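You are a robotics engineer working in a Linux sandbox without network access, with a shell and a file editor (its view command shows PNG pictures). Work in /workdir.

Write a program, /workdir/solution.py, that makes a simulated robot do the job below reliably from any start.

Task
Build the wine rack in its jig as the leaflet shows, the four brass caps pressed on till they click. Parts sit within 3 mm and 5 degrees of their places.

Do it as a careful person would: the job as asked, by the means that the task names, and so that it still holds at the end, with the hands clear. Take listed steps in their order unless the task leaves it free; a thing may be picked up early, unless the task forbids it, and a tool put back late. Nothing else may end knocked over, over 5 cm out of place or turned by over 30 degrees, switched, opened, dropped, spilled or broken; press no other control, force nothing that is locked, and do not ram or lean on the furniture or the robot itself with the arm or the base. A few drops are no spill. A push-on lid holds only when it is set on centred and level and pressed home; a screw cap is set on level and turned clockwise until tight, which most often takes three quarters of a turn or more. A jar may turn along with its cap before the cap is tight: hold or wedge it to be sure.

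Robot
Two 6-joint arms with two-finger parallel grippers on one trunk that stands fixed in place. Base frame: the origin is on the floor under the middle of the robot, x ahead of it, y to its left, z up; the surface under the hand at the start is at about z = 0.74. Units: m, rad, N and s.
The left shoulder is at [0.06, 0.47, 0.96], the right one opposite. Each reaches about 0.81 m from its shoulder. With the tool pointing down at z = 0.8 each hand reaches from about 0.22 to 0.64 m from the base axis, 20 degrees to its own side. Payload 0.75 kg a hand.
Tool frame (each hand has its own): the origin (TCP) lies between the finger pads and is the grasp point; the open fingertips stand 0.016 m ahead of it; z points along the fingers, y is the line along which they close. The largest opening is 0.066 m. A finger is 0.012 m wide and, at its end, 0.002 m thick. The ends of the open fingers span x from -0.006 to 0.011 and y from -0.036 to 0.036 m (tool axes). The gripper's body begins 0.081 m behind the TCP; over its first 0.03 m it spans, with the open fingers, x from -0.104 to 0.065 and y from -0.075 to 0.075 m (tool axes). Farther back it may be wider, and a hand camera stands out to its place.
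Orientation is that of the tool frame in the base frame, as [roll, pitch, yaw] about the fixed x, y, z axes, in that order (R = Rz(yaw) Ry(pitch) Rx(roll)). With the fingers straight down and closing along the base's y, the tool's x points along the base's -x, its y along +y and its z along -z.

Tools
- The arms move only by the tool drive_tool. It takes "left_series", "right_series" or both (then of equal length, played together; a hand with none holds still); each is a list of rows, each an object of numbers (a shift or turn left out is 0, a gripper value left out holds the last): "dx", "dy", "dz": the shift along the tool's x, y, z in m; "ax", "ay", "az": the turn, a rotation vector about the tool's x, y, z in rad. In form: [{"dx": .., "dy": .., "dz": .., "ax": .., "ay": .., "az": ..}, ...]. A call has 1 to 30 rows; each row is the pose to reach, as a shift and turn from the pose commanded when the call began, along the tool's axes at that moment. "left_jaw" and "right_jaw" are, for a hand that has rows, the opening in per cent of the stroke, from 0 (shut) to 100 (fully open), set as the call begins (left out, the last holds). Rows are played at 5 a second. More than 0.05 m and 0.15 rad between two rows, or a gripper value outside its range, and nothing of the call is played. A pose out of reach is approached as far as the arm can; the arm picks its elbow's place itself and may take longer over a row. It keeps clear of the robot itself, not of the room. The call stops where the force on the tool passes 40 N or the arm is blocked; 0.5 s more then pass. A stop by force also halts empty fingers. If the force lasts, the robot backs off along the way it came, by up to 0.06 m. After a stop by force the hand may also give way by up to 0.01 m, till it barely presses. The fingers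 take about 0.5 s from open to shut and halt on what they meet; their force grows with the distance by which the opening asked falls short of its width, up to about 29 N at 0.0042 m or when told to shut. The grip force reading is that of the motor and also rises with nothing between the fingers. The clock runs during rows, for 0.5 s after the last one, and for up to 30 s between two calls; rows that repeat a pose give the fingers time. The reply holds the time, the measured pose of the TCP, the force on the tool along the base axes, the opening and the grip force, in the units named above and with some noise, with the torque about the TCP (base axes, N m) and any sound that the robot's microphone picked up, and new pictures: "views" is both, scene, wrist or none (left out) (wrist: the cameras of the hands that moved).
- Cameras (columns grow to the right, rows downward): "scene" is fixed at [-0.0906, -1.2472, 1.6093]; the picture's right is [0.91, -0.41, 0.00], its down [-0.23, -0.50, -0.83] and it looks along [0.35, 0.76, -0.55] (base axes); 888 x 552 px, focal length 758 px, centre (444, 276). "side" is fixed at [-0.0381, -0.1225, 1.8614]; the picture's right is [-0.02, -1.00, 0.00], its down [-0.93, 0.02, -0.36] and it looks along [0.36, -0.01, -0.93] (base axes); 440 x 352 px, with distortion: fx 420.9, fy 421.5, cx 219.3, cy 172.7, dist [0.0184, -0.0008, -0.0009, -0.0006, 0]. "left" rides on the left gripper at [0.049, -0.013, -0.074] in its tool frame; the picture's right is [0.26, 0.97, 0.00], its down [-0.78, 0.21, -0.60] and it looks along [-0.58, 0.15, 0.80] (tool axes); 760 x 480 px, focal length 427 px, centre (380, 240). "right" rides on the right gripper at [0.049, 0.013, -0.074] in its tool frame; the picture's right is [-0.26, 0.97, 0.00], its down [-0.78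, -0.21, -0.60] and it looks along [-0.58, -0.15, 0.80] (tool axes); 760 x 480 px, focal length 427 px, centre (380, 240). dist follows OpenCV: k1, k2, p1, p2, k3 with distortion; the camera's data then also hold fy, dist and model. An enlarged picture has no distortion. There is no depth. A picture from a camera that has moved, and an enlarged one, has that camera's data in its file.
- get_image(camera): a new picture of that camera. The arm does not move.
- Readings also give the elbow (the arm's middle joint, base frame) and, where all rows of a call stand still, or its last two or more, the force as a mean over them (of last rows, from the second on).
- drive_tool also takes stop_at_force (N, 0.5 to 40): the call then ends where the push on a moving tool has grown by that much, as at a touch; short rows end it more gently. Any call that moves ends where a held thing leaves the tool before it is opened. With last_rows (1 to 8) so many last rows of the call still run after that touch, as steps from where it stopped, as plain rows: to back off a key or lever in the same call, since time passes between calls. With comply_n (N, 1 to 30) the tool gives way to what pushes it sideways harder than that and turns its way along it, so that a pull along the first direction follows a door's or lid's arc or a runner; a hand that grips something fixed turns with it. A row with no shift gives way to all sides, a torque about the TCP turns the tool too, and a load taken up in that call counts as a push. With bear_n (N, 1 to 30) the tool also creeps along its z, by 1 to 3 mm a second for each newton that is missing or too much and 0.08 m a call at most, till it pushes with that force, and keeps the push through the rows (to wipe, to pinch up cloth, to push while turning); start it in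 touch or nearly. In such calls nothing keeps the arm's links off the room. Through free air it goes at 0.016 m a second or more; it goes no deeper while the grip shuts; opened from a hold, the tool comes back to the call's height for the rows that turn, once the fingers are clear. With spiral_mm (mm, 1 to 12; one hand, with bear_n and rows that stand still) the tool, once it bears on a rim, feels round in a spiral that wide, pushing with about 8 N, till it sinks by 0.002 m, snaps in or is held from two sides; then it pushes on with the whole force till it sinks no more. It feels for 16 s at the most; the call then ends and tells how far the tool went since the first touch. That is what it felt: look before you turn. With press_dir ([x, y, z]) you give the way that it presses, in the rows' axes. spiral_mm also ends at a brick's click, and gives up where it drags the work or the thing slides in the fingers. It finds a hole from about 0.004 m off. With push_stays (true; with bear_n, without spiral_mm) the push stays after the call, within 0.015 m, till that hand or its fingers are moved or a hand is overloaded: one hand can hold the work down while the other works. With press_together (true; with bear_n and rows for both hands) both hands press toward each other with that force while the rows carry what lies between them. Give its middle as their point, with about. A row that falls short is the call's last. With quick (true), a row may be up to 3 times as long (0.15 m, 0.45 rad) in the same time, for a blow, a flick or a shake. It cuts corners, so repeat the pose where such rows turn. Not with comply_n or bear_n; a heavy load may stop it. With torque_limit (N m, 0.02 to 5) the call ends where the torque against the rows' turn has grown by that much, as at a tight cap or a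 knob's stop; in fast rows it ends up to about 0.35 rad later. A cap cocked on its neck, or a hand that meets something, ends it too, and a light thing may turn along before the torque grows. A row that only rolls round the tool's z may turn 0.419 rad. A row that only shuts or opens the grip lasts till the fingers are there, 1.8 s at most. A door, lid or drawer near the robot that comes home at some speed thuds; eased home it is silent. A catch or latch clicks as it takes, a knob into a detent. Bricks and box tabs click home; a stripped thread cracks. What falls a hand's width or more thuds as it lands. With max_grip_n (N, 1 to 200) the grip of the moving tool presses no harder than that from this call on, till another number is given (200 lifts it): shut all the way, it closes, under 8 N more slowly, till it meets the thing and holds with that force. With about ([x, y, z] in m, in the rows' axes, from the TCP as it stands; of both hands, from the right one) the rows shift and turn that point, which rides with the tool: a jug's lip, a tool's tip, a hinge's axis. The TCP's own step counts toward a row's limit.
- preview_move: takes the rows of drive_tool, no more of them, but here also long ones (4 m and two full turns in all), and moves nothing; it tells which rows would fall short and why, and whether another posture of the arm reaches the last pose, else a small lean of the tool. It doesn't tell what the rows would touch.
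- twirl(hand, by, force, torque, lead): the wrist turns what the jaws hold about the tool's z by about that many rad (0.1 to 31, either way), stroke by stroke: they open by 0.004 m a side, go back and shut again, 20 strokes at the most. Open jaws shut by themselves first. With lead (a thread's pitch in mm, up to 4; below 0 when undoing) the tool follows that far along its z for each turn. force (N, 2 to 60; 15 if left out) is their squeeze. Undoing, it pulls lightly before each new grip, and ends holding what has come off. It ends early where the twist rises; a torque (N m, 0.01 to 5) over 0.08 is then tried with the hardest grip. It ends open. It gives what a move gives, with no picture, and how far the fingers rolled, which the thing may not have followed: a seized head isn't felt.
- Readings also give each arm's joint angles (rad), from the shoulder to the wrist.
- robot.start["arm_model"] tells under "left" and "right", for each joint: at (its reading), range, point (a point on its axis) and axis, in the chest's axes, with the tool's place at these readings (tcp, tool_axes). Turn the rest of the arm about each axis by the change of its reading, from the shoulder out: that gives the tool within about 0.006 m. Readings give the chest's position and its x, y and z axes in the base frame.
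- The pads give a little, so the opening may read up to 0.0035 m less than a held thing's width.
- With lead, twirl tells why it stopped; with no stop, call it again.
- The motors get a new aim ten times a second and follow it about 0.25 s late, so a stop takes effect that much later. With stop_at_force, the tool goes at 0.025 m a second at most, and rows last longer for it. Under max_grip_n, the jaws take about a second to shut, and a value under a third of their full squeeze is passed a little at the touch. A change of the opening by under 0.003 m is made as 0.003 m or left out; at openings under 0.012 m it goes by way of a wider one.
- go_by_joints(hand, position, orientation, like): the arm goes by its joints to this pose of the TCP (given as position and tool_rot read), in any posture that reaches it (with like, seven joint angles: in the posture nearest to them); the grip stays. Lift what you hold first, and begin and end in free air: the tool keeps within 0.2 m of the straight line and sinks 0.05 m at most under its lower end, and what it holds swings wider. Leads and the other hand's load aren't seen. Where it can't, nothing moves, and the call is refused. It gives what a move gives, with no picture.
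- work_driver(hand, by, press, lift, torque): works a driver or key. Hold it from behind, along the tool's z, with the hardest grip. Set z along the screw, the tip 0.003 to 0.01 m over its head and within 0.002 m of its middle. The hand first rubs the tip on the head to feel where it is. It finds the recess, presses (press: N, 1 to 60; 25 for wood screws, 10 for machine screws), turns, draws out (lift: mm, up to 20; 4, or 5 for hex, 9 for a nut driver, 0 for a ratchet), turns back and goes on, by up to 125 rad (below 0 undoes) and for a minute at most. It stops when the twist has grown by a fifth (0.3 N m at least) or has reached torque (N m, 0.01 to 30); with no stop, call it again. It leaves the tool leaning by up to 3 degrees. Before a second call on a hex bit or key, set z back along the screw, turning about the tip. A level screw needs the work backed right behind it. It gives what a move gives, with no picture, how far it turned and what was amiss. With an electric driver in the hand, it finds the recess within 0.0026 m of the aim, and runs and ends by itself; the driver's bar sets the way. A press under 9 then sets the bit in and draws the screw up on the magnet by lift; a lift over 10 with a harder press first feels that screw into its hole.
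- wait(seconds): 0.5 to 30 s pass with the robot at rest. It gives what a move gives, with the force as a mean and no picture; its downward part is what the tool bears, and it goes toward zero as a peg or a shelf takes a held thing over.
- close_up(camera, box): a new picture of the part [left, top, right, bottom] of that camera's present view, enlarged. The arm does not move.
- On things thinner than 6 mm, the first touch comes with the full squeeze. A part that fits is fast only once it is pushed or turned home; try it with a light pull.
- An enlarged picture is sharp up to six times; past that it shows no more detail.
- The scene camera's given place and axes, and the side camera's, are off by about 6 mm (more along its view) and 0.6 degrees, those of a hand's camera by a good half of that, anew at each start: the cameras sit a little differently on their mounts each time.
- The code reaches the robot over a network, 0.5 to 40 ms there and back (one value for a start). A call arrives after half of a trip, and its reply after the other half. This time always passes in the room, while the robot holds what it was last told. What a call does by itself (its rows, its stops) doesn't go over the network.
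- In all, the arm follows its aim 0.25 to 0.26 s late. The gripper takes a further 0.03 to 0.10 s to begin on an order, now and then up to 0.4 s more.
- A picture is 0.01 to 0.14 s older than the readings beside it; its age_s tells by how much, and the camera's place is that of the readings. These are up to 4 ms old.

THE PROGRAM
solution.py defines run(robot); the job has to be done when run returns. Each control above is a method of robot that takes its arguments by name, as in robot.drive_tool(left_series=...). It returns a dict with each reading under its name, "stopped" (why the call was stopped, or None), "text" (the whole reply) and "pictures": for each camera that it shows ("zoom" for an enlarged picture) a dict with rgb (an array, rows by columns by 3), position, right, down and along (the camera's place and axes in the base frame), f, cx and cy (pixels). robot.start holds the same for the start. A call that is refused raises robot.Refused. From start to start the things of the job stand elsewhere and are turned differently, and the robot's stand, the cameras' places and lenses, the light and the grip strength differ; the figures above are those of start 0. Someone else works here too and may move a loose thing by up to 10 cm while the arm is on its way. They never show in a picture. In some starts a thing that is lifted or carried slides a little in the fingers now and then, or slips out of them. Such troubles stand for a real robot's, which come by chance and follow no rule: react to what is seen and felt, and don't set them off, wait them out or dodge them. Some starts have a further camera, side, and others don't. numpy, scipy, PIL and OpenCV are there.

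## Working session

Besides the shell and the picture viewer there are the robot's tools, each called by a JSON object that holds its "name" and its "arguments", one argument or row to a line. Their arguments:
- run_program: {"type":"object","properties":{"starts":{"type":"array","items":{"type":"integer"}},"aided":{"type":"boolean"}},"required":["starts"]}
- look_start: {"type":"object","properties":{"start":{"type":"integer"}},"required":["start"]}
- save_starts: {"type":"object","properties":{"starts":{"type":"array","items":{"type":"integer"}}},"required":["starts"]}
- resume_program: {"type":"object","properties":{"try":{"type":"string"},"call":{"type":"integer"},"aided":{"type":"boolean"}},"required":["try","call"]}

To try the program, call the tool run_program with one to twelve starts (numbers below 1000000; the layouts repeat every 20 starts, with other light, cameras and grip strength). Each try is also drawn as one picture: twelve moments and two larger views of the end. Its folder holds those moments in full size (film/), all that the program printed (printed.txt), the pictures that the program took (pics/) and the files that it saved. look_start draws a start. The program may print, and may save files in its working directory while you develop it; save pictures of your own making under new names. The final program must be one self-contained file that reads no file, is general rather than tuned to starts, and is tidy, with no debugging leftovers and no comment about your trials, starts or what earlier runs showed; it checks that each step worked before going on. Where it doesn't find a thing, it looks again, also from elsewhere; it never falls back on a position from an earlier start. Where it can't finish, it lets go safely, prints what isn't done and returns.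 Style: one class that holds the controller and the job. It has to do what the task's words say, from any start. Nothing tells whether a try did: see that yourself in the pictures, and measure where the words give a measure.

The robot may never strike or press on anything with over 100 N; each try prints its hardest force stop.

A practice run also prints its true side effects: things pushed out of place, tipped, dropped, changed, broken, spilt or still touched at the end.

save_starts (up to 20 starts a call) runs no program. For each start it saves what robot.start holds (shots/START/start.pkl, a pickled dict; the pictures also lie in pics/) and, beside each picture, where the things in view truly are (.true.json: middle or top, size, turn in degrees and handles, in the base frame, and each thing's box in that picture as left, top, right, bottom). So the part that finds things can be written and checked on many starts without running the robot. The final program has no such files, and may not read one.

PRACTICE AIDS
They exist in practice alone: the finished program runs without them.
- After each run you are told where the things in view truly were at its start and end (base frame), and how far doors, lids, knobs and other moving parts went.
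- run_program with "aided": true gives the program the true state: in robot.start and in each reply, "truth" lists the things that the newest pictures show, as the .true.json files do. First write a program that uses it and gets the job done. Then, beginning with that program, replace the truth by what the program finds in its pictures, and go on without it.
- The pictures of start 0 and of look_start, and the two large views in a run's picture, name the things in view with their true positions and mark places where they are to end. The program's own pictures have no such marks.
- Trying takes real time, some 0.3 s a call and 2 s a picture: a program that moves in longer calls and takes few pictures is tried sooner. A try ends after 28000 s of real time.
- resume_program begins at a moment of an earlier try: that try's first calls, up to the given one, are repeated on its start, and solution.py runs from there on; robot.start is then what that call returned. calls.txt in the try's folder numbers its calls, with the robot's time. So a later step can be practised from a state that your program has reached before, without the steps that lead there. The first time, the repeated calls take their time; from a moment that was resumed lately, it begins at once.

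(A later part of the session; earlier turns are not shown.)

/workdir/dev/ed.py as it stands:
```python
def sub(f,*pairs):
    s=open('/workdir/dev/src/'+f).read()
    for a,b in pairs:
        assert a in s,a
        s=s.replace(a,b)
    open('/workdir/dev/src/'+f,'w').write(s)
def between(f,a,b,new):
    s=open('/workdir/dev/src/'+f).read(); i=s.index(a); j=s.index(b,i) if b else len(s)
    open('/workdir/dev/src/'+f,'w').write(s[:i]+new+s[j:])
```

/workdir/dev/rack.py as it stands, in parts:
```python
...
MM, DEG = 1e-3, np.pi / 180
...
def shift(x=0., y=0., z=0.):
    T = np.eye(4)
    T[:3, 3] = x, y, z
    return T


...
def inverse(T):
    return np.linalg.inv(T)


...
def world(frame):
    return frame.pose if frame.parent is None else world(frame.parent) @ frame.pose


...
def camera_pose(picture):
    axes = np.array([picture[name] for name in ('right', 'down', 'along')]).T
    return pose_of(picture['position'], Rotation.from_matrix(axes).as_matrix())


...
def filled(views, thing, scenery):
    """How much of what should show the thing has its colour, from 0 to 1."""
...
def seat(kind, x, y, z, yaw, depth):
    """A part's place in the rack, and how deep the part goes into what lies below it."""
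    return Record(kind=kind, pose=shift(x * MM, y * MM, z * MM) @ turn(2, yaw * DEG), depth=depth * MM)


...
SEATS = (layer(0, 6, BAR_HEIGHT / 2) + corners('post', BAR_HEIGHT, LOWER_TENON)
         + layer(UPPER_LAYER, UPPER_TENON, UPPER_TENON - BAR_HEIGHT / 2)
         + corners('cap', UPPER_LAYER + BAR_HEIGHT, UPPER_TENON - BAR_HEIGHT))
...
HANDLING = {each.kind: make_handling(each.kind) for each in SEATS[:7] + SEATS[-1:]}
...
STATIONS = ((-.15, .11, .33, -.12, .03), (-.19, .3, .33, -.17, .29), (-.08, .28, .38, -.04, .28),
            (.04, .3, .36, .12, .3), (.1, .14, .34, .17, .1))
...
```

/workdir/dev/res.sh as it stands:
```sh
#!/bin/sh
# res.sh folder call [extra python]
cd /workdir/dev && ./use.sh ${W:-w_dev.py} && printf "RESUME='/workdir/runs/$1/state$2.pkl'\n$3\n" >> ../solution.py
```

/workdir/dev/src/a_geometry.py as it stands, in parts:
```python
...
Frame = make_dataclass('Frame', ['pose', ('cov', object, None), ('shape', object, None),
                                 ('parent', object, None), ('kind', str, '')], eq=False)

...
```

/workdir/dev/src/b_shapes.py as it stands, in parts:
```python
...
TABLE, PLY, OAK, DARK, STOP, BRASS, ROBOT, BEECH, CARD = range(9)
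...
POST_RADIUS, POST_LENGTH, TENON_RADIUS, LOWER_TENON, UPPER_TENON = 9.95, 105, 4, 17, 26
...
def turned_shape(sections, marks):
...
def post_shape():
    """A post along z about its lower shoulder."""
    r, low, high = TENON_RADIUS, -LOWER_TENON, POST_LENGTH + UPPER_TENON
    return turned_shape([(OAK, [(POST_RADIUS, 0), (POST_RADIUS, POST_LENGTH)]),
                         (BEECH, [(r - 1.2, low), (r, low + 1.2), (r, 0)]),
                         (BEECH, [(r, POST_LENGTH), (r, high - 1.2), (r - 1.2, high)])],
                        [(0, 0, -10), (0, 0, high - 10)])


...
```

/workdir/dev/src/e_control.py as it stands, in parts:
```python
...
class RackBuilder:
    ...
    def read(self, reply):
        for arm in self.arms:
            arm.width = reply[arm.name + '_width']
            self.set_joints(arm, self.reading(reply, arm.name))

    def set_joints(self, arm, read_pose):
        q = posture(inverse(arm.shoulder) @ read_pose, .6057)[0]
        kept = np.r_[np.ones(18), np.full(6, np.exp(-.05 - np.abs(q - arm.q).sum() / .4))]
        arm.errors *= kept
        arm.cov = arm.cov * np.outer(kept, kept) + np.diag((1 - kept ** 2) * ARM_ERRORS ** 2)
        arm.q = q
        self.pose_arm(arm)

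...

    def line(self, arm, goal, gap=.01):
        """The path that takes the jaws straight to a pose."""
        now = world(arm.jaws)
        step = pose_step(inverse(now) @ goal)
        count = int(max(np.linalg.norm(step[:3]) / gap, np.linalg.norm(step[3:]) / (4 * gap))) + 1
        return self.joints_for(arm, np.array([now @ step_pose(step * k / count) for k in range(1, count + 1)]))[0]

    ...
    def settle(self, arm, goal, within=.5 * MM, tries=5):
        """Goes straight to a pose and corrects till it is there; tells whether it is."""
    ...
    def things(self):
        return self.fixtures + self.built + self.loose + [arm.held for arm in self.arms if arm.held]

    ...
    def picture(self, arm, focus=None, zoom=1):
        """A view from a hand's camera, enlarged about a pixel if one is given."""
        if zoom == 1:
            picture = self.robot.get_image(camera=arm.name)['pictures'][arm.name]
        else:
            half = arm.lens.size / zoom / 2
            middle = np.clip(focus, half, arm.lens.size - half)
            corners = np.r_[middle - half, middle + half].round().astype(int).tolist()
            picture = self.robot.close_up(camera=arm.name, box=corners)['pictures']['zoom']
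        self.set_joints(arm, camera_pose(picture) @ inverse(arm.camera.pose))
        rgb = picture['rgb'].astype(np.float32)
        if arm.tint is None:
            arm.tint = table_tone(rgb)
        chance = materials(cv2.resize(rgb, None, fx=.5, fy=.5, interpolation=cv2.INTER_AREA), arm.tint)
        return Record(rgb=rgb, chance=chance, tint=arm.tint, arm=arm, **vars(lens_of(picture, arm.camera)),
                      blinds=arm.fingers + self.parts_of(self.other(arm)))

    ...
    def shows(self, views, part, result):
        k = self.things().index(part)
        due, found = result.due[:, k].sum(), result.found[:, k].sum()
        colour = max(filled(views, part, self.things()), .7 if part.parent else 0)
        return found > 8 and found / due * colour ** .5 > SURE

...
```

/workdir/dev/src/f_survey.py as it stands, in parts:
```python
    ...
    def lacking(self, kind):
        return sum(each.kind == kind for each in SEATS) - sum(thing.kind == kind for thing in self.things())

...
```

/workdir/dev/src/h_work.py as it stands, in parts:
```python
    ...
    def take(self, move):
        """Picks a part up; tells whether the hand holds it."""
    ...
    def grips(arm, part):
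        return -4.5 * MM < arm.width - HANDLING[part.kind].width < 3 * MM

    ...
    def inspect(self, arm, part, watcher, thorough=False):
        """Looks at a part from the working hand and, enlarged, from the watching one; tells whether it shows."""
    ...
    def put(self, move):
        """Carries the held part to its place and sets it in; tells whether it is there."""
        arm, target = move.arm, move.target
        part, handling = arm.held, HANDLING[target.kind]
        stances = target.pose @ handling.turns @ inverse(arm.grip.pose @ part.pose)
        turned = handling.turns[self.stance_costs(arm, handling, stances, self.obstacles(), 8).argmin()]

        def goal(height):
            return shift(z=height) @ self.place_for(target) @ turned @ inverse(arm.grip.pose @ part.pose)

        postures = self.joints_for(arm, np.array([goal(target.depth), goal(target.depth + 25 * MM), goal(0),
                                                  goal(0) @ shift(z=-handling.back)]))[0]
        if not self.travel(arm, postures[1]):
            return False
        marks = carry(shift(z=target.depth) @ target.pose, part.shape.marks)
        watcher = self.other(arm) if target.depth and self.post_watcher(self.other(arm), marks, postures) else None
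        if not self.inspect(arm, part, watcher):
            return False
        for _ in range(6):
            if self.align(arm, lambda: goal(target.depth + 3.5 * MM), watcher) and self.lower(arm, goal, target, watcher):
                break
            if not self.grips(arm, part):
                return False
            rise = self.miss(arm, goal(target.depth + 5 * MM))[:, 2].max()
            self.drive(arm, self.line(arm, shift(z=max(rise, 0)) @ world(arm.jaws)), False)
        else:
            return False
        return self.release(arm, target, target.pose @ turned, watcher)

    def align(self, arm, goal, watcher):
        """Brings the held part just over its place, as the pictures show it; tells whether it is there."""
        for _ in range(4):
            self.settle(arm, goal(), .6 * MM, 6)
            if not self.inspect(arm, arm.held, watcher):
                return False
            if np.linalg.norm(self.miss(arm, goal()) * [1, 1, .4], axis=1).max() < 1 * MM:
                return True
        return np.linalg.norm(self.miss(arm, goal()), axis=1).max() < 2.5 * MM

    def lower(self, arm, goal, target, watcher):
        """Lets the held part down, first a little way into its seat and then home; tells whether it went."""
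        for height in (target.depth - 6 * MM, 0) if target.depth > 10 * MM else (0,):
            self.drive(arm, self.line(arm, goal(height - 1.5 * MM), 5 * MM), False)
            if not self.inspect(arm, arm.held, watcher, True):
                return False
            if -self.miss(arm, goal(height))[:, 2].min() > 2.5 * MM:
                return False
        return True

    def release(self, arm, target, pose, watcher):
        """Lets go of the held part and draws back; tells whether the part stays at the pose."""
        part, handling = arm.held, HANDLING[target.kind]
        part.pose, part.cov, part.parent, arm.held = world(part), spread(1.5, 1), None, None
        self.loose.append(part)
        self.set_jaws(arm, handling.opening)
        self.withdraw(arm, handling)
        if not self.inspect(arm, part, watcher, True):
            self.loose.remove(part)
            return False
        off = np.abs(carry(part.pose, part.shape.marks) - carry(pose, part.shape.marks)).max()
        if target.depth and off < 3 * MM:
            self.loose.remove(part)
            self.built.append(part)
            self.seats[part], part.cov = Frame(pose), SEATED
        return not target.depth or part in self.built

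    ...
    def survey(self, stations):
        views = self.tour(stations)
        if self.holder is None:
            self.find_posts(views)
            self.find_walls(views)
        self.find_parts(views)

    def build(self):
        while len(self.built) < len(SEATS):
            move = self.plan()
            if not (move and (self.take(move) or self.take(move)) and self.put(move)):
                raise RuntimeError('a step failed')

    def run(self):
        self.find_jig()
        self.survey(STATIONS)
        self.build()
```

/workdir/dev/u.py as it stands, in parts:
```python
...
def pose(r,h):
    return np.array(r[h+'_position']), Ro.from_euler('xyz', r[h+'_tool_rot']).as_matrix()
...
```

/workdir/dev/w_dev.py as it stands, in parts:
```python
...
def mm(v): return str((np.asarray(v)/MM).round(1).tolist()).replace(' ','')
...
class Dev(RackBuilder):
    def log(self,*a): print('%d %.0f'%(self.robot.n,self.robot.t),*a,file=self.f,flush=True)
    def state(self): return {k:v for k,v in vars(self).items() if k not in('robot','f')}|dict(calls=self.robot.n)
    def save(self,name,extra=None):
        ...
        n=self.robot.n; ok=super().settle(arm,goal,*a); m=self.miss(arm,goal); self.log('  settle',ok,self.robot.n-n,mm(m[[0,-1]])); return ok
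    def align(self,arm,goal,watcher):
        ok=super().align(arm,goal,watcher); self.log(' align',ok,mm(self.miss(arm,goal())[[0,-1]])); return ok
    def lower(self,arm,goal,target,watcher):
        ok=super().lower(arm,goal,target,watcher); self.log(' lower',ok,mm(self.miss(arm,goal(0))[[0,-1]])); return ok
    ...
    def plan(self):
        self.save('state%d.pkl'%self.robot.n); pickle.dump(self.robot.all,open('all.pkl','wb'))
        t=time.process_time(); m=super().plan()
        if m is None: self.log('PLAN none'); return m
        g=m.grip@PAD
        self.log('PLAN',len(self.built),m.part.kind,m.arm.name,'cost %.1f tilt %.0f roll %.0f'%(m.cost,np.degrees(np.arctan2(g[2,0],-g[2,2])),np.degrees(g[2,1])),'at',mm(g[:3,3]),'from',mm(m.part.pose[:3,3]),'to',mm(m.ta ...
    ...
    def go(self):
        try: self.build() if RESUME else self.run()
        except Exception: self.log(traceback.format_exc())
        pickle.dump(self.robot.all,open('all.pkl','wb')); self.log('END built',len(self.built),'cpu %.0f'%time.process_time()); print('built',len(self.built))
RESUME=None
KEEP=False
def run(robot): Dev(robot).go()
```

```bash
cd /workdir/dev
python3 - <<'EOF'
from ed import *
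sub('e_control.py',("        self.set_joints(arm, camera_pose(picture) @ inverse(arm.camera.pose))\n",""),
('''    def line(self, arm, goal, gap=.01):
        """The path that takes the jaws straight to a pose."""
        now = world(arm.jaws)
''','''    def line(self, arm, goal, gap=.01, start=None):
        """The path that takes the jaws straight to a pose."""
        now = world(arm.jaws) if start is None else start
'''))
sub('b_shapes.py',("""    r, low, high = TENON_RADIUS, -LOWER_TENON, POST_LENGTH + UPPER_TENON
    return turned_shape([(OAK, [(POST_RADIUS, 0), (POST_RADIUS, POST_LENGTH)]),""",
"""    R, r, low, high = POST_RADIUS, TENON_RADIUS, -LOWER_TENON, POST_LENGTH + UPPER_TENON
    return turned_shape([(OAK, [(R - 1, 0), (R, 1), (R, POST_LENGTH - 1), (R - 1, POST_LENGTH)]),"""))
between('h_work.py','        if not self.inspect(arm, part, watcher):\n            return False\n        for _ in range(6):','    def release(','''        if not self.inspect(arm, part, watcher):
            return False
        self.settle(arm, goal(target.depth + 6 * MM), 1.5 * MM, 2)
        for _ in range(8):
            if not (self.grips(arm, part) and self.inspect(arm, part, watcher)):
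                return False
            if self.enter(arm, goal, target, watcher) and self.lower(arm, goal, target, watcher):
                return self.release(arm, target, target.pose @ turned, watcher)
            rise = self.miss(arm, goal(target.depth + 5 * MM))[:, 2].max()
            self.drive(arm, self.line(arm, shift(z=max(rise, 0)) @ world(arm.jaws)), False)
        return False

    def enter(self, arm, goal, target, watcher):
        """Dips the held part lightly into its seat, anew from above where it meets a rim; tells whether it is in."""
        entry, aside = max(target.depth - 5 * MM, -1 * MM), np.zeros(2)
        for attempt in range(5):
            over, down = [shift(*aside) @ goal(height) for height in (target.depth + 3 * MM, entry)]
            self.drive(arm, np.r_[self.line(arm, over), self.line(arm, down, 3 * MM, over)], False)
            miss = self.miss(arm, goal(entry))
            if -miss[:, 2].mean() < 2.7 * MM:
                return self.reached(arm, goal, entry, watcher)
            aside += np.clip(.7 * miss.mean(0)[:2], -2 * MM, 2 * MM)
        return False

    def reached(self, arm, goal, height, watcher):
        """Whether the pictures show both ends of the held part down at a height over its seat."""
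        return self.inspect(arm, arm.held, watcher, True) and -self.miss(arm, goal(height))[:, 2].min() < 2.7 * MM

    def lower(self, arm, goal, target, watcher):
        """Lets the held part down from the mouth of its seat; tells whether it is home."""
        for _ in range(3):
            if -self.miss(arm, goal(0))[:, 2].min() < 1.5 * MM:
                return True
            self.drive(arm, self.line(arm, goal(-1 * MM), 5 * MM), False)
            if self.reached(arm, goal, 0, watcher):
                return True
        return False

''')
s=open('w_dev.py').read()
s=s.replace("""    def align(self,arm,goal,watcher):
        ok=super().align(arm,goal,watcher); self.log(' align',ok,mm(self.miss(arm,goal())[[0,-1]])); return ok
""","""    def enter(self,arm,goal,target,watcher):
        self.dip=lambda:self.log('  dip',mm(self.miss(arm,goal(target.depth))[[0,-1]]))
        self.dip()
        ok=super().enter(arm,goal,target,watcher); del self.dip; self.log(' enter',ok,mm(self.miss(arm,goal(target.depth))[[0,-1]])); return ok
    def drive(self,*a,**k):
        r=super().drive(*a,**k)
        if hasattr(self,'dip'): self.dip()
        return r
""").replace("if k not in('robot','f')","if k not in('robot','f','dip')")
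open('w_dev.py','w').write(s)
EOF
./res.sh 012_start2 330
```

```text
(no output)
```

{"name": "resume_program", "arguments": {
  "try": "012_start2",
  "call": 330
}}

```text
start 2: the program ran to its end; ended at 599 s after 38 calls; force stops 0; side effects: none; picture: runs/014_start2/film.png
truly, at the start (base frame, m): oak rail middle [0.254, 0.346, 0.749], turned -92.0 degrees; oak rail middle [0.343, -0.333, 0.749], turned -87.0 degrees; oak cross bar middle [0.451, -0.259, 0.749], turned -89.0 degrees; oak cross bar middle [0.395, 0.339, 0.749], turned -87.0 degrees; dark cross bar middle [0.496, 0.304, 0.749], turned -91.0 degrees; dark key bar middle [0.536, -0.267, 0.749], turned -92.0 degrees; oak rail middle [0.321, 0.286, 0.749], turned -87.0 degrees; oak rail middle [0.272, -0.294, 0.749], turned -92.0 degrees; oak cross bar middle [0.408, -0.285, 0.749], turned -91.0 degrees; oak cross bar middle [0.449, 0.318, 0.749], turned -89.0 degrees; dark cross bar middle [0.496, -0.285, 0.749], turned -90.0 degrees; dark key bar middle [0.551, 0.313, 0.749], turned -94.0 degrees; oak post middle [0.598, 0.19, 0.819], turned 90.0 degrees; oak post middle [0.598, 0.14, 0.819], turned 90.0 degrees; oak post middle [0.598, 0.09, 0.819], turned 90.0 degrees; oak post middle [0.598, 0.04, 0.819], turned 90.0 degrees
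truly, at the end (base frame, m): oak rail middle [0.311, 0.015, 0.758], turned -90.0 degrees; oak rail middle [0.344, -0.333, 0.749], turned -87.0 degrees; oak cross bar middle [0.416, -0.089, 0.758], turned -180.0 degrees; oak cross bar middle [0.395, 0.339, 0.749], turned -87.0 degrees; dark cross bar middle [0.415, 0.015, 0.758], turned 0.0 degrees; dark key bar middle [0.536, -0.267, 0.749], turned -92.0 degrees; oak rail middle [0.321, 0.286, 0.749], turned -87.0 degrees; oak rail middle [0.519, 0.015, 0.758], turned 90.0 degrees; oak cross bar middle [0.408, -0.285, 0.749], turned -91.0 degrees; oak cross bar middle [0.415, 0.119, 0.758], turned 180.0 degrees; dark cross bar middle [0.496, -0.285, 0.749], turned -90.0 degrees; dark key bar middle [0.415, 0.015, 0.758], turned -90.0 degrees; oak post middle [0.598, 0.19, 0.819], turned 90.0 degrees; oak post middle [0.598, 0.14, 0.819], turned 90.0 degrees; oak post middle [0.312, -0.09, 0.824], turned -29.0 degrees; oak post middle [0.598, 0.04, 0.819], turned 90.0 degrees
built 7
```

```bash
cd /workdir/runs; cat > ../dev/lg.sh <<'EOF'
#!/bin/sh
# short view of a dbg log
grep -v 'obs True' /workdir/runs/$1/dbg.txt | grep -v 'settle True' | cut -c1-${2:-170}
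EOF
chmod +x ../dev/lg.sh; ../dev/lg.sh 014_start2
```

```text
330 0 PLAN 6 post left cost 0.3 tilt 36 roll 0 at [0.0,0.0,65.0] from [183.5,75.4,13.6] to [-104.0,-104.0,18.0] 7.3s
339 539  take True width 18.7
344 561  watcher True [-132.2,-39.8,199.3] 0.3s
350 565   dip [[0.5,-0.5,-5.1],[0.6,-0.0,-5.1]]
351 568   dip [[-0.2,0.0,5.3],[-0.2,-0.0,5.3]]
353 568  enter True [[0.1,0.7,5.4],[0.1,0.5,5.4]]
359 576  lower True [[-0.2,0.5,-0.7],[-0.2,0.8,-0.7]]
363 581  release True [[0.8,-1.1,0.8],[0.9,-1.0,0.8]]
363 581 PLAN 7 post left cost 0.2 tilt 36 roll 0 at [0.0,0.0,50.0] from [183.0,125.0,14.1] to [-104.0,104.0,18.0] 4.0s
366 596   obs False l 0.0mm 0.00d part [0.0,0.0,0.0] [-0.0, 0.0, 0.0]  [sup 0.65 part 51/82 fill 0.31] [sup 0.64 part 51/82 fill 0.31] [sup 0.64 part 51/83 fill 0.31] [su
366 596  take False width 29.7
368 599 Traceback (most recent call last):
  File "solution.py", line 1567, in go
    try: self.build() if RESUME else self.run()
         ~~~~~~~~~~^^
  File "solution.py", line 1469, in build
    if not (move and (self.take(move) or self.take(move)) and self.put(move)):
                                         ~~~~~~~~~^^^^^^
  File "solution.py", line 1557, in take
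    ok=super().take(move); self.log(' take',ok,'width',mm(move.arm.width)); return ok
  File "solution.py", line 1303, in take
    if not self.observe([view], part):
           ~~~~~~~~~~~~^^^^^^^^^^^^^^
  File "solution.py", line 1521, in observe
    ok=super().observe(views,part,thorough)
  File "solution.py", line 1022, in observe
    best = result if not part or self.shows(views, part, result) else best
                                 ~~~~~~~~~~^^^^^^^^^^^^^^^^^^^^^
  File "solution.py", line 1515, in shows
    k=self.things().index(part); self.note+=' [sup %.2f part %d/%d fill %.2f]'%(result.support,result.found[:,k].sum(),result.due[:,k].sum(),filled(views,part,self.things
ValueError: Frame(pose=array([[-9.99994659e-01,  3.35311960e-04, -3.25103664e-03,
         1.83016495e-01],
       [-3.33032033e-04, -9.99999698e-01, -7.01808297e-04,
         1.24977805e-01],
       [-3.25127099e-03, -7.00721849e-04,  9.99994469e-01,
         1.40816073e-02],
       [ 0.00000000e+00,  0.00000000e+00,  0.00000000e+00,
         1.00000000e+00]]), cov=array([[ 1.06502439e-06,  1.75926517e-08,  1.77952797e-09,
         1.58527181e-07, -3.30864628e-07, -7.30441426e-08],
       [ 1.75926517e-08,  1.11726678e-06, -3.15697850e-09,
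         5.35526134e-07, -1.68200149e-07, -1.10236042e-07],
       [ 1.77952797e-09, -3.15697850e-09,  7.47444206e-08,
        -1.87814973e-07,  9.38799333e-08, -4.96143353e-08],
       [ 1.58527181e-07,  5.35526134e-07, -1.87814973e-07,
         6.87387738e-06, -1.60347379e-06, -5.71423194e-07],
       [-3.30864628e-07, -1.68200149e-07,  9.38799333e-08,
        -1.60347379e-06,  4.94587387e-06,  5.78276016e-07],
       [-7.30441426e-08, -1.10236042e-07, -4.96143353e-08,
        -5.71423194e-07,  5.78276016e-07,  2.35782213e-04]]), shape=namespace(pieces=[(2, array([[-0.98078528, -0.19509032, -0.        , -0.00975881],
       [-0.98078528,  0.19509032,  0.        , -0.00975881],
       [-0.83146961, -0.55557023, -0.        , -0.00975881],
       [-0.83146961,  0.55557023,  0.        , -0.00975881],
       [-0.70021451, -0.13928133, -0.70021451, -0.00626692],
       [-0.70021451, -0.13928133,  0.70021451, -0.07978944],
       [-0.70021451,  0.13928133, -0.70021451, -0.00626692],
       [-0.70021451,  0.13928133,  0.70021451, -0.07978944],
       [-0.5936132 , -0.39663966, -0.70021451, -0.00626692],
       [-0.5936132 , -0.39663966,  0.70021451, -0.07978944],
       [-0.5936132 ,  0.39663966, -0.70021451, -0.00626692],
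       [-0.5936132 ,  0.39663966,  0.70021451, -0.07978944],
       [-0.55557023, -0.83146961,  0.        , -0.00975881],
       [-0.55557023,  0.83146961,  0.        , -0.00975881],
       [-0.39663966, -0.5936132 , -0.70021451, -0.00626692],
       [-0.39663966, -0.5936132 ,  0.70021451, -0.07978944],
       [-0.39663966,  0.5936132 , -0.70021451, -0.00626692],
       [-0.39663966,  0.5936132 ,  0.70021451, -0.07978944],
       [-0.19509032, -0.98078528, -0.        , -0.00975881],
       [-0.19509032,  0.98078528, -0.        , -0.00975881],
       [-0.13928133, -0.70021451, -0.70021451, -0.00626692],
       [-0.13928133, -0.70021451,  0.70021451, -0.07978944],
       [-0.13928133,  0.70021451, -0.70021451, -0.00626692],
       [-0.13928133,  0.70021451,  0.70021451, -0.07978944],
       [ 0.        ,  0.        , -1.        , -0.        ],
       [-0.        , -0.        ,  1.        , -0.105     ],
       [ 0.13928133, -0.70021451, -0.70021451, -0.00626692],
       [ 0.13928133, -0.70021451,  0.70021451, -0.07978944],
       [ 0.13928133,  0.70021451, -0.70021451, -0.00626692],
       [ 0.13928133,  0.70021451,  0.70021451, -0.07978944],
       [ 0.19509032, -0.98078528, -0.        , -0.00975881],
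       [ 0.19509032,  0.98078528,  0.        , -0.00975881],
       [ 0.39663966, -0.5936132 , -0.70021451, -0.00626692],
       [ 0.39663966, -0.5936132 ,  0.70021451, -0.07978944],
       [ 0.39663966,  0.5936132 , -0.70021451, -0.00626692],
       [ 0.39663966,  0.5936132 ,  0.70021451, -0.07978944],
       [ 0.55557023, -0.83146961,  0.        , -0.00975881],
       [ 0.55557023,  0.83146961,  0.        , -0.00975881],
       [ 0.5936132 , -0.39663966, -0.70021451, -0.00626692],
       [ 0.5936132 , -0.39663966,  0.70021451, -0.07978944],
       [ 0.5936132 ,  0.39663966, -0.70021451, -0.00626692],
       [ 0.5936132 ,  0.39663966,  0.70021451, -0.07978944],
       [ 0.70021451, -0.13928133, -0.70021451, -0.00626692],
       [ 0.70021451, -0.13928133,  0.70021451, -0.07978944],
       [ 0.70021451,  0.13928133, -0.70021451, -0.00626692],
       [ 0.70021451,  0.13928133,  0.70021451, -0.07978944],
       [ 0.83146961, -0.55557023, -0.        , -0.00975881],
       [ 0.83146961,  0.55557023,  0.        , -0.00975881],
       [ 0.98078528, -0.19509032, -0.        , -0.00975881],
       [ 0.98078528,  0.19509032, -0.        , -0.00975881]])), (7, array([[-0.98078528, -0.19509032, -0.        , -0.00392314],
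       [-0.98078528,  0.19509032,  0.        , -0.00392314],
       [-0.83146961, -0.55557023, -0.        , -0.00392314],
       [-0.83146961,  0.55557023, -0.        , -0.00392314],
       [-0.70021451, -0.13928133, -0.70021451, -0.01386425],
       [-0.70021451,  0.13928133, -0.70021451, -0.01386425],
       [-0.5936132 , -0.39663966, -0.70021451, -0.01386425],
       [-0.5936132 ,  0.39663966, -0.70021451, -0.01386425],
       [-0.55557023, -0.83146961,  0.        , -0.00392314],
       [-0.55557023,  0.83146961,  0.        , -0.00392314],
       [-0.39663966, -0.5936132 , -0.70021451, -0.01386425],
       [-0.39663966,  0.5936132 , -0.70021451, -0.01386425],
       [-0.19509032, -0.98078528, -0.        , -0.00392314],
       [-0.19509032,  0.98078528, -0.        , -0.00392314],
       [-0.13928133, -0.70021451, -0.70021451, -0.01386425],
       [-0.13928133,  0.70021451, -0.70021451, -0.01386425],
       [ 0.        ,  0.        , -1.        , -0.017     ],
       [-0.        , -0.        ,  1.        , -0.        ],
       [ 0.13928133, -0.70021451, -0.70021451, -0.01386425],
       [ 0.13928133,  0.70021451, -0.70021451, -0.01386425],
       [ 0.19509032, -0.98078528, -0.        , -0.00392314],
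       [ 0.19509032,  0.98078528,  0.        , -0.00392314],
       [ 0.39663966, -0.5936132 , -0.70021451, -0.01386425],
       [ 0.39663966,  0.5936132 , -0.70021451, -0.01386425],
       [ 0.55557023, -0.83146961,  0.        , -0.00392314],
       [ 0.55557023,  0.83146961,  0.        , -0.00392314],
       [ 0.5936132 , -0.39663966, -0.70021451, -0.01386425],
       [ 0.5936132 ,  0.39663966, -0.70021451, -0.01386425],
       [ 0.70021451, -0.13928133, -0.70021451, -0.01386425],
       [ 0.70021451,  0.13928133, -0.70021451, -0.01386425],
       [ 0.83146961, -0.55557023,  0.        , -0.00392314],
       [ 0.83146961,  0.55557023,  0.        , -0.00392314],
       [ 0.98078528, -0.19509032,  0.        , -0.00392314],
       [ 0.98078528,  0.19509032, -0.        , -0.00392314]])), (7, array([[-0.98078528, -0.19509032, -0.        , -0.00392314],
       [-0.98078528,  0.19509032, -0.        , -0.00392314],
       [-0.83146961, -0.55557023, -0.        , -0.00392314],
       [-0.83146961,  0.55557023,  0.        , -0.00392314],
       [-0.70021451, -0.13928133,  0.70021451, -0.0936887 ],
       [-0.70021451,  0.13928133,  0.70021451, -0.0936887 ],
       [-0.5936132 , -0.39663966,  0.70021451, -0.0936887 ],
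       [-0.5936132 ,  0.39663966,  0.70021451, -0.0936887 ],
       [-0.55557023, -0.83146961,  0.        , -0.00392314],
       [-0.55557023,  0.83146961, -0.        , -0.00392314],
       [-0.39663966, -0.5936132 ,  0.70021451, -0.0936887 ],
       [-0.39663966,  0.5936132 ,  0.70021451, -0.0936887 ],
       [-0.19509032, -0.98078528, -0.        , -0.00392314],
       [-0.19509032,  0.98078528, -0.        , -0.00392314],
       [-0.13928133, -0.70021451,  0.70021451, -0.0936887 ],
       [-0.13928133,  0.70021451,  0.70021451, -0.0936887 ],
       [ 0.        ,  0.        , -1.        ,  0.105     ],
       [ 0.        , -0.        ,  1.        , -0.131     ],
       [ 0.13928133, -0.70021451,  0.70021451, -0.0936887 ],
       [ 0.13928133,  0.70021451,  0.70021451, -0.0936887 ],
       [ 0.19509032, -0.98078528, -0.        , -0.00392314],
       [ 0.19509032,  0.98078528,  0.        , -0.00392314],
       [ 0.39663966, -0.5936132 ,  0.70021451, -0.0936887 ],
       [ 0.39663966,  0.5936132 ,  0.70021451, -0.0936887 ],
       [ 0.55557023, -0.83146961,  0.        , -0.00392314],
       [ 0.55557023,  0.83146961,  0.        , -0.00392314],
       [ 0.5936132 , -0.39663966,  0.70021451, -0.0936887 ],
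       [ 0.5936132 ,  0.39663966,  0.70021451, -0.0936887 ],
       [ 0.70021451, -0.13928133,  0.70021451, -0.0936887 ],
       [ 0.70021451,  0.13928133,  0.70021451, -0.0936887 ],
       [ 0.83146961, -0.55557023, -0.        , -0.00392314],
       [ 0.83146961,  0.55557023, -0.        , -0.00392314],
       [ 0.98078528, -0.19509032,  0.        , -0.00392314],
       [ 0.98078528,  0.19509032, -0.        , -0.00392314]]))], material=2, boxes=[(array([-0.00995, -0.00995,  0.     ]), array([0.00995, 0.00995, 0.105  ])), (array([-
       [ 0.     , -1.     ,  0.     , -0.00995],
       [-0.     , -0.     , -1.     , -0.017  ],
       [-0.     , -0.     ,  1.     , -0.131  ],
       [ 0.     ,  1.     , -0.     , -0.00995],
       [ 1.     , -0.     , -0.     , -0.00995]]), edges=array([[[ 8.95000000e-03,  0.00000000e+00,  0.00000000e+00],
        [ 8.64503615e-03,  2.31643045e-03,  0.00000000e+00],
        [ 0.00000000e+00,  0.00000000e+00, -1.00000000e+00],
        [ 7.04062592e-01,  9.26915987e-02, -7.04062592e-01]],

       [[ 8.64503615e-03,  2.31643045e-03,  0.00000000e+00],
        [ 7.75092736e-03,  4.47500000e-03,  0.00000000e+00],
        [ 0.00000000e+00,  0.00000000e+00, -1.00000000e+00],
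        [ 6.56081890e-01,  2.71758017e-01, -7.04062592e-01]],

       [[ 7.75092736e-03,  4.47500000e-03,  0.00000000e+00],
        [ 6.32860569e-03,  6.32860569e-03,  0.00000000e+00],
        [ 0.00000000e+00,  0.00000000e+00, -1.00000000e+00],
        [ 5.63390291e-01,  4.32304575e-01, -7.04062592e-01]],

       ...,

       [[ 1.97989899e-03, -1.97989899e-03,  1.31000000e-01],
        [ 2.42487113e-03, -1.40000000e-03,  1.31000000e-01],
        [ 5.63390291e-01, -4.32304575e-01,  7.04062592e-01],
        [ 0.00000000e+00, -0.00000000e+00,  1.00000000e+00]],

       [[ 2.42487113e-03, -1.40000000e-03,  1.31000000e-01],
        [ 2.70459231e-03, -7.24693326e-04,  1.31000000e-01],
        [ 6.56081890e-01, -2.71758017e-01,  7.04062592e-01],
        [ 0.00000000e+00, -0.00000000e+00,  1.00000000e+00]],

       [[ 2.70459231e-03, -7.24693326e-04,  1.31000000e-01],
        [ 2.80000000e-03,  0.00000000e+00,  1.31000000e-01],
        [ 7.04062592e-01, -9.26915987e-02,  7.04062592e-01],
        [ 0.00000000e+00, -0.00000000e+00,  1.00000000e+00]]],
      shape=(240, 4, 3)), edge=array([  0,   0,   1,   1,   2,   2,   3,   3,   4,   4,   5,   5,   6,
         6,   7,   7,   8,   8,   9,   9,  10,  10,  11,  11,  12,  12,
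        13,  13,  14,  14,  15,  15,  16,  16,  17,  17,  18,  18,  19,
        19,  20,  20,  21,  21,  22,  22,  23,  23,  24,  24,  24,  25,
        25,  25,  26,  26,  26,  27,  27,  27,  28,  28,  28,  29,  29,
        29,  30,  30,  30,  31,  31,  31,  32,  32,  32,  33,  33,  33,
        34,  34,  34,  35,  35,  35,  36,  36,  36,  37,  37,  37,  38,
        38,  38,  39,  39,  39,  40,  40,  40,  41,  41,  41,  42,  42,
        42,  43,  43,  43,  44,  44,  44,  45,  45,  45,  46,  46,  46,
        47,  47,  47,  48,  48,  48,  49,  49,  49,  50,  50,  50,  51,
        51,  51,  52,  52,  52,  53,  53,  53,  54,  54,  54,  55,  55,
        55,  56,  56,  56,  57,  57,  57,  58,  58,  58,  59,  59,  59,
        60,  60,  60,  61,  61,  61,  62,  62,  62,  63,  63,  63,  64,
        64,  64,  65,  65,  65,  66,  66,  66,  67,  67,  67,  68,  68,
        68,  69,  69,  69,  70,  70,  70,  71,  71,  71,  72,  72,  73,
        73,  74,  74,  75,  75,  76,  76,  77,  77,  78,  78,  79,  79,
        80,  80,  81,  81,  82,  82,  83,  83,  84,  84,  85,  85,  86,
        86,  87,  87,  88,  88,  89,  89,  90,  90,  91,  91,  92,  92,
        93,  93,  94,  94,  95,  95,  96,  97,  98,  99, 100, 101, 102,
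       103, 104, 105, 106, 107, 108, 109, 110, 111, 112, 113, 114, 115,
       116, 117, 118, 119, 120, 121, 122, 123, 124, 125, 126, 127, 128,
       129, 130, 131, 132, 133, 134, 135, 136, 137, 138, 139, 140, 141,
       142, 143, 144, 145, 146, 147, 148, 149, 150, 151, 152, 153, 154,
       155, 156, 157, 158, 159, 160, 161, 162, 163, 164, 165, 166, 167,
       168, 169, 170, 171, 172, 173, 174, 175, 176, 177, 178, 179, 180,
       181, 182, 183, 184, 185, 186, 187, 188, 189, 190, 191, 192, 193,
       194, 195, 196, 197, 198, 199, 200, 201, 202, 203, 204, 205, 206,
       207, 208, 209, 210, 211, 212, 213, 214, 215, 216, 217, 218, 219,
       220, 221, 222, 223, 224, 225, 226, 227, 228, 229, 230, 231, 232,
       233, 234, 235, 236, 237, 238, 239]), points=array([[ 0.00887376,  0.00057911,  0.        ],
       [ 0.00872128,  0.00173732,  0.        ],
       [ 0.00842151,  0.00285607,  0.        ],
       ...,
       [ 0.00220239, -0.00168995,  0.131     ],
       [ 0.00256473, -0.00106235,  0.131     ],
       [ 0.0027523 , -0.00036235,  0.131     ]], shape=(384, 3)), along=array([[-0.13052619,  0.99144486,  0.        ],
       [-0.13052619,  0.99144486,  0.        ],
       [-0.38268343,  0.92387953,  0.        ],
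       ...,
       [ 0.60876143,  0.79335334,  0.        ],
       [ 0.38268343,  0.92387953,  0.        ],
       [ 0.13052619,  0.99144486,  0.        ]], shape=(384, 3)), filling=array([[-7.46250000e-03, -7.46250000e-03,  1.50000000e-03],
       [-7.46250000e-03, -7.46250000e-03,  1.00384615e-02],
       [-7.46250000e-03, -7.46250000e-03,  1.85769231e-02],
       [-7.46250000e-03, -7.46250000e-03,  2.71153846e-02],
       [-7.46250000e-03, -7.46250000e-03,  3.56538462e-02],
       [-7.46250000e-03, -7.46250000e-03,  4.41923077e-02],
       [-7.46250000e-03, -7.46250000e-03,  5.27307692e-02],
       [-7.46250000e-03, -7.46250000e-03,  6.12692308e-02],
       [-7.46250000e-03, -7.46250000e-03,  6.98076923e-02],
       [-7.46250000e-03, -7.46250000e-03,  7.83461538e-02],
       [-7.46250000e-03, -7.46250000e-03,  8.68846154e-02],
       [-7.46250000e-03, -7.46250000e-03,  9.54230769e-02],
       [-7.46250000e-03, -7.46250000e-03,  1.03961538e-01],
       [-7.46250000e-03, -7.46250000e-03,  1.12500000e-01],
       [-7.46250000e-03,  0.00000000e+00,  1.50000000e-03],
       [-7.46250000e-03, -1.62630326e-19,  1.00384615e-02],
       [-7.46250000e-03,  1.08420217e-19,  1.85769231e-02],
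       [-7.46250000e-03,  0.00000000e+00,  2.71153846e-02],
       [-7.46250000e-03, -2.16840434e-19,  3.56538462e-02],
       [-7.46250000e-03,  2.16840434e-19,  4.41923077e-02],
       [-7.46250000e-03,  0.00000000e+00,  5.27307692e-02],
       [-7.46250000e-03,  0.00000000e+00,  6.12692308e-02],
       [-7.46250000e-03,  0.00000000e+00,  6.98076923e-02],
       [-7.46250000e-03, -4.33680869e-19,  7.83461538e-02],
       [-7.46250000e-03,  4.33680869e-19,  8.68846154e-02],
       [-7.46250000e-03,  0.00000000e+00,  9.54230769e-02],
       [-7.46250000e-03,  0.00000000e+00,  1.03961538e-01],
       [-7.46250000e-03,  0.00000000e+00,  1.12500000e-01],
       [-7.46250000e-03,  7.46250000e-03,  1.50000000e-03],
       [-7.46250000e-03,  7.46250000e-03,  1.00384615e-02],
       [-7.46250000e-03,  7.46250000e-03,  1.85769231e-02],
       [-7.46250000e-03,  7.46250000e-03,  2.71153846e-02],
       [-7.46250000e-03,  7.46250000e-03,  3.56538462e-02],
       [-7.46250000e-03,  7.46250000e-03,  4.41923077e-02],
       [-7.46250000e-03,  7.46250000e-03,  5.27307692e-02],
       [-7.46250000e-03,  7.46250000e-03,  6.12692308e-02],
       [-7.46250000e-03,  7.46250000e-03,  6.98076923e-02],
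       [-7.46250000e-03,  7.46250000e-03,  7.83461538e-02],
       [-7.46250000e-03,  7.46250000e-03,  8.68846154e-02],
       [-7.46250000e-03,  7.46250000e-03,  9.54230769e-02],
       [-7.46250000e-03,  7.46250000e-03,  1.03961538e-01],
       [-7.46250000e-03,  7.46250000e-03,  1.12500000e-01],
       [ 0.00000000e+00, -7.46250000e-03,  1.50000000e-03],
       [-1.62630326e-19, -7.46250000e-03,  1.00384615e-02],
       [ 1.08420217e-19, -7.46250000e-03,  1.85769231e-02],
       [ 0.00000000e+00, -7.46250000e-03,  2.71153846e-02],
       [-2.16840434e-19, -7.46250000e-03,  3.56538462e-02],
       [ 2.16840434e-19, -7.46250000e-03,  4.41923077e-02],
       [ 0.00000000e+00, -7.46250000e-03,  5.27307692e-02],
       [ 0.00000000e+00, -7.46250000e-03,  6.12692308e-02],
       [ 0.00000000e+00, -7.46250000e-03,  6.98076923e-02],
       [-4.33680869e-19, -7.46250000e-03,  7.83461538e-02],
       [ 4.33680869e-19, -7.46250000e-03,  8.68846154e-02],
       [ 0.00000000e+00, -7.46250000e-03,  9.54230769e-02],
       [ 0.00000000e+00, -7.46250000e-03,  1.03961538e-01],
       [ 0.00000000e+00, -7.46250000e-03,  1.12500000e-01],
       [ 0.00000000e+00,  0.00000000e+00,  1.50000000e-03],
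       [ 0.00000000e+00,  0.00000000e+00,  1.12500000e-01],
       [ 0.00000000e+00,  7.46250000e-03,  1.50000000e-03],
       [-1.62630326e-19,  7.46250000e-03,  1.00384615e-02],
       [ 1.08420217e-19,  7.46250000e-03,  1.85769231e-02],
       [ 0.00000000e+00,  7.46250000e-03,  2.71153846e-02],
       [-2.16840434e-19,  7.46250000e-03,  3.56538462e-02],
       [ 2.16840434e-19,  7.46250000e-03,  4.41923077e-02],
       [ 0.00000000e+00,  7.46250000e-03,  5.27307692e-02],
       [ 0.00000000e+00,  7.46250000e-03,  6.12692308e-02],
       [ 0.00000000e+00,  7.46250000e-03,  6.98076923e-02],
       [-4.33680869e-19,  7.46250000e-03,  7.83461538e-02],
       [ 4.33680869e-19,  7.46250000e-03,  8.68846154e-02],
       [ 0.00000000e+00,  7.46250000e-03,  9.54230769e-02],
       [ 0.00000000e+00,  7.46250000e-03,  1.03961538e-01],
       [ 0.00000000e+00,  7.46250000e-03,  1.12500000e-01],
       [ 7.46250000e-03, -7.46250000e-03,  1.50000000e-03],
       [ 7.46250000e-03, -7.46250000e-03,  1.00384615e-02],
       [ 7.46250000e-03, -7.46250000e-03,  1.85769231e-02],
       [ 7.46250000e-03, -7.46250000e-03,  2.71153846e-02],
       [ 7.46250000e-03, -7.46250000e-03,  3.56538462e-02],
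       [ 7.46250000e-03, -7.46250000e-03,  4.41923077e-02],
       [ 7.46250000e-03, -7.46250000e-03,  5.27307692e-02],
       [ 7.46250000e-03, -7.46250000e-03,  6.12692308e-02],
       [ 7.46250000e-03, -7.46250000e-03,  6.98076923e-02],
       [ 7.46250000e-03, -7.46250000e-03,  7.83461538e-02],
       [ 7.46250000e-03, -7.46250000e-03,  8.68846154e-02],
       [ 7.46250000e-03, -7.46250000e-03,  9.54230769e-02],
       [ 7.46250000e-03, -7.46250000e-03,  1.03961538e-01],
       [ 7.46250000e-03, -7.46250000e-03,  1.12500000e-01],
       [ 7.46250000e-03,  0.00000000e+00,  1.50000000e-03],
       [ 7.46250000e-03, -1.62630326e-19,  1.00384615e-02],
       [ 7.46250000e-03,  1.08420217e-19,  1.85769231e-02],
       [ 7.46250000e-03,  0.00000000e+00,  2.71153846e-02],
       [ 7.46250000e-03, -2.16840434e-19,  3.56538462e-02],
       [ 7.46250000e-03,  2.16840434e-19,  4.41923077e-02],
       [ 7.46250000e-03,  0.00000000e+00,  5.27307692e-02],
       [ 7.46250000e-03,  0.00000000e+00,  6.12692308e-02],
       [ 7.46250000e-03,  0.00000000e+00,  6.98076923e-02],
       [ 7.46250000e-03, -4.33680869e-19,  7.83461538e-02],
       [ 7.46250000e-03,  4.33680869e-19,  8.68846154e-02],
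       [ 7.46250000e-03,  0.00000000e+00,  9.54230769e-02],
       [ 7.46250000e-03,  0.00000000e+00,  1.03961538e-01],
       [ 7.46250000e-03,  0.00000000e+00,  1.12500000e-01],
       [ 7.46250000e-03,  7.46250000e-03,  1.50000000e-03],
       [ 7.46250000e-03,  7.46250000e-03,  1.00384615e-02],
       [ 7.46250000e-03,  7.46250000e-03,  1.85769231e-02],
       [ 7.46250000e-03,  7.46250000e-03,  2.71153846e-02],
       [ 7.46250000e-03,  7.46250000e-03,  3.56538462e-02],
       [ 7.46250000e-03,  7.46250000e-03,  4.41923077e-02],
       [ 7.46250000e-03,  7.46250000e-03,  5.27307692e-02],
       [ 7.46250000e-03,  7.46250000e-03,  6.12692308e-02],
       [ 7.46250000e-03,  7.46250000e-03,  6.98076923e-02],
       [ 7.46250000e-03,  7.46250000e-03,  7.83461538e-02],
       [ 7.46250000e-03,  7.46250000e-03,  8.68846154e-02],
       [ 7.46250000e-03,  7.46250000e-03,  9.54230769e-02],
       [ 7.46250000e-03,  7.46250000e-03,  1.03961538e-01],
       [ 7.46250000e-03,  7.46250000e-03,  1.12500000e-01]]), cones=array([[ 0.00895,  0.     ,  0.00995,  0.001  ],
       [ 0.00995,  0.001  ,  0.00995,  0.104  ],
       [ 0.00995,  0.104  ,  0.00895,  0.105  ],
       [ 0.0028 , -0.017  ,  0.004  , -0.0158 ],
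       [ 0.004  , -0.0158 ,  0.004  ,  0.     ],
       [ 0.004  ,  0.105  ,  0.004  ,  0.1298 ],
       [ 0.004  ,  0.1298 ,  0.0028 ,  0.131  ]]), marks=array([[ 0.   ,  0.   , -0.01 ],
       [ 0.   ,  0.   ,  0.121]]), notches=()), parent=None, kind='post') is not in list

368 599 END built 7 cpu 29
```

```bash
cd /workdir/dev
python3 - <<'EOF'
from ed import *
sub('a_geometry.py',("('kind', str, '')], eq=False)","('kind', str, '')], eq=False, repr=False)"))
sub('e_control.py',("""        colour = max(filled(views, part, self.things()), .7 if part.parent else 0)
""","""        colour = max(filled(views, part, self.things()), .7 if part.parent else .55)
"""))
between('h_work.py','    def build(self):','    def run(self)','''    def build(self):
        setbacks = 0
        while len(self.built) < len(SEATS):
            if any(self.lacking(kind) > 0 for kind in HANDLING):
                self.survey(STATIONS)
            move = self.plan()
            if move and self.take(move) and self.put(move):
                setbacks = 0
            else:
                setbacks += 1
            if setbacks > 2 or any(arm.held for arm in self.arms):
                raise RuntimeError('a step failed')

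''')
s=open('w_dev.py').read()
s=s.replace("        t=time.process_time(); m=super().plan()\n","        if len(self.built)>=UNTIL: raise SystemError('until')\n        t=time.process_time(); m=super().plan()\n").replace("KEEP=False","KEEP=False\nUNTIL=99")
s=s.replace("self.log(traceback.format_exc())","self.log(traceback.format_exc()[-1200:])")
open('w_dev.py','w').write(s)
EOF
./res.sh 014_start2 363 UNTIL=16; tail -3 ../runs/014_start2/calls.txt
```

```text
366 595.8 s get_image
367 599.4 s drive_tool
368 599.5 s get_image
```

{"name": "resume_program", "arguments": {
  "try": "014_start2",
  "call": 363
}}

```text
start 2: the program ran to its end; ended at 1073 s after 293 calls; force stops 0; side effects: none; picture: runs/015_start2/film.png
truly, at the start (base frame, m): oak rail middle [0.254, 0.346, 0.749], turned -92.0 degrees; oak rail middle [0.343, -0.333, 0.749], turned -87.0 degrees; oak cross bar middle [0.451, -0.259, 0.749], turned -89.0 degrees; oak cross bar middle [0.395, 0.339, 0.749], turned -87.0 degrees; dark cross bar middle [0.496, 0.304, 0.749], turned -91.0 degrees; dark key bar middle [0.536, -0.267, 0.749], turned -92.0 degrees; oak rail middle [0.321, 0.286, 0.749], turned -87.0 degrees; oak rail middle [0.272, -0.294, 0.749], turned -92.0 degrees; oak cross bar middle [0.408, -0.285, 0.749], turned -91.0 degrees; oak cross bar middle [0.449, 0.318, 0.749], turned -89.0 degrees; dark cross bar middle [0.496, -0.285, 0.749], turned -90.0 degrees; dark key bar middle [0.551, 0.313, 0.749], turned -94.0 degrees; oak post middle [0.598, 0.19, 0.819], turned 90.0 degrees; oak post middle [0.598, 0.14, 0.819], turned 90.0 degrees; oak post middle [0.598, 0.09, 0.819], turned 90.0 degrees; oak post middle [0.598, 0.04, 0.819], turned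 90.0 degrees
truly, at the end (base frame, m): oak rail middle [0.311, 0.015, 0.758], turned -90.0 degrees; oak rail middle [0.519, 0.015, 0.881], turned 90.0 degrees; oak cross bar middle [0.416, -0.089, 0.758], turned -180.0 degrees; oak cross bar middle [0.415, 0.118, 0.881], turned -180.0 degrees; dark cross bar middle [0.415, 0.015, 0.758], turned 0.0 degrees; dark key bar middle [0.415, 0.014, 0.881], turned -90.0 degrees; oak rail middle [0.311, 0.014, 0.881], turned 90.0 degrees; oak rail middle [0.519, 0.015, 0.758], turned 90.0 degrees; oak cross bar middle [0.415, -0.09, 0.881], turned -180.0 degrees; oak cross bar middle [0.415, 0.119, 0.758], turned -180.0 degrees; dark cross bar middle [0.415, 0.014, 0.881], turned -180.0 degrees; dark key bar middle [0.415, 0.015, 0.758], turned -90.0 degrees; oak post middle [0.519, 0.119, 0.824], turned 30.0 degrees; oak post middle [0.311, 0.118, 0.824], turned -90.0 degrees; oak post middle [0.312, -0.09, 0.824], turned -37.0 degrees; oak post middle [0.52, -0.089, 0.824], turned 75.0 degrees
built 16
```

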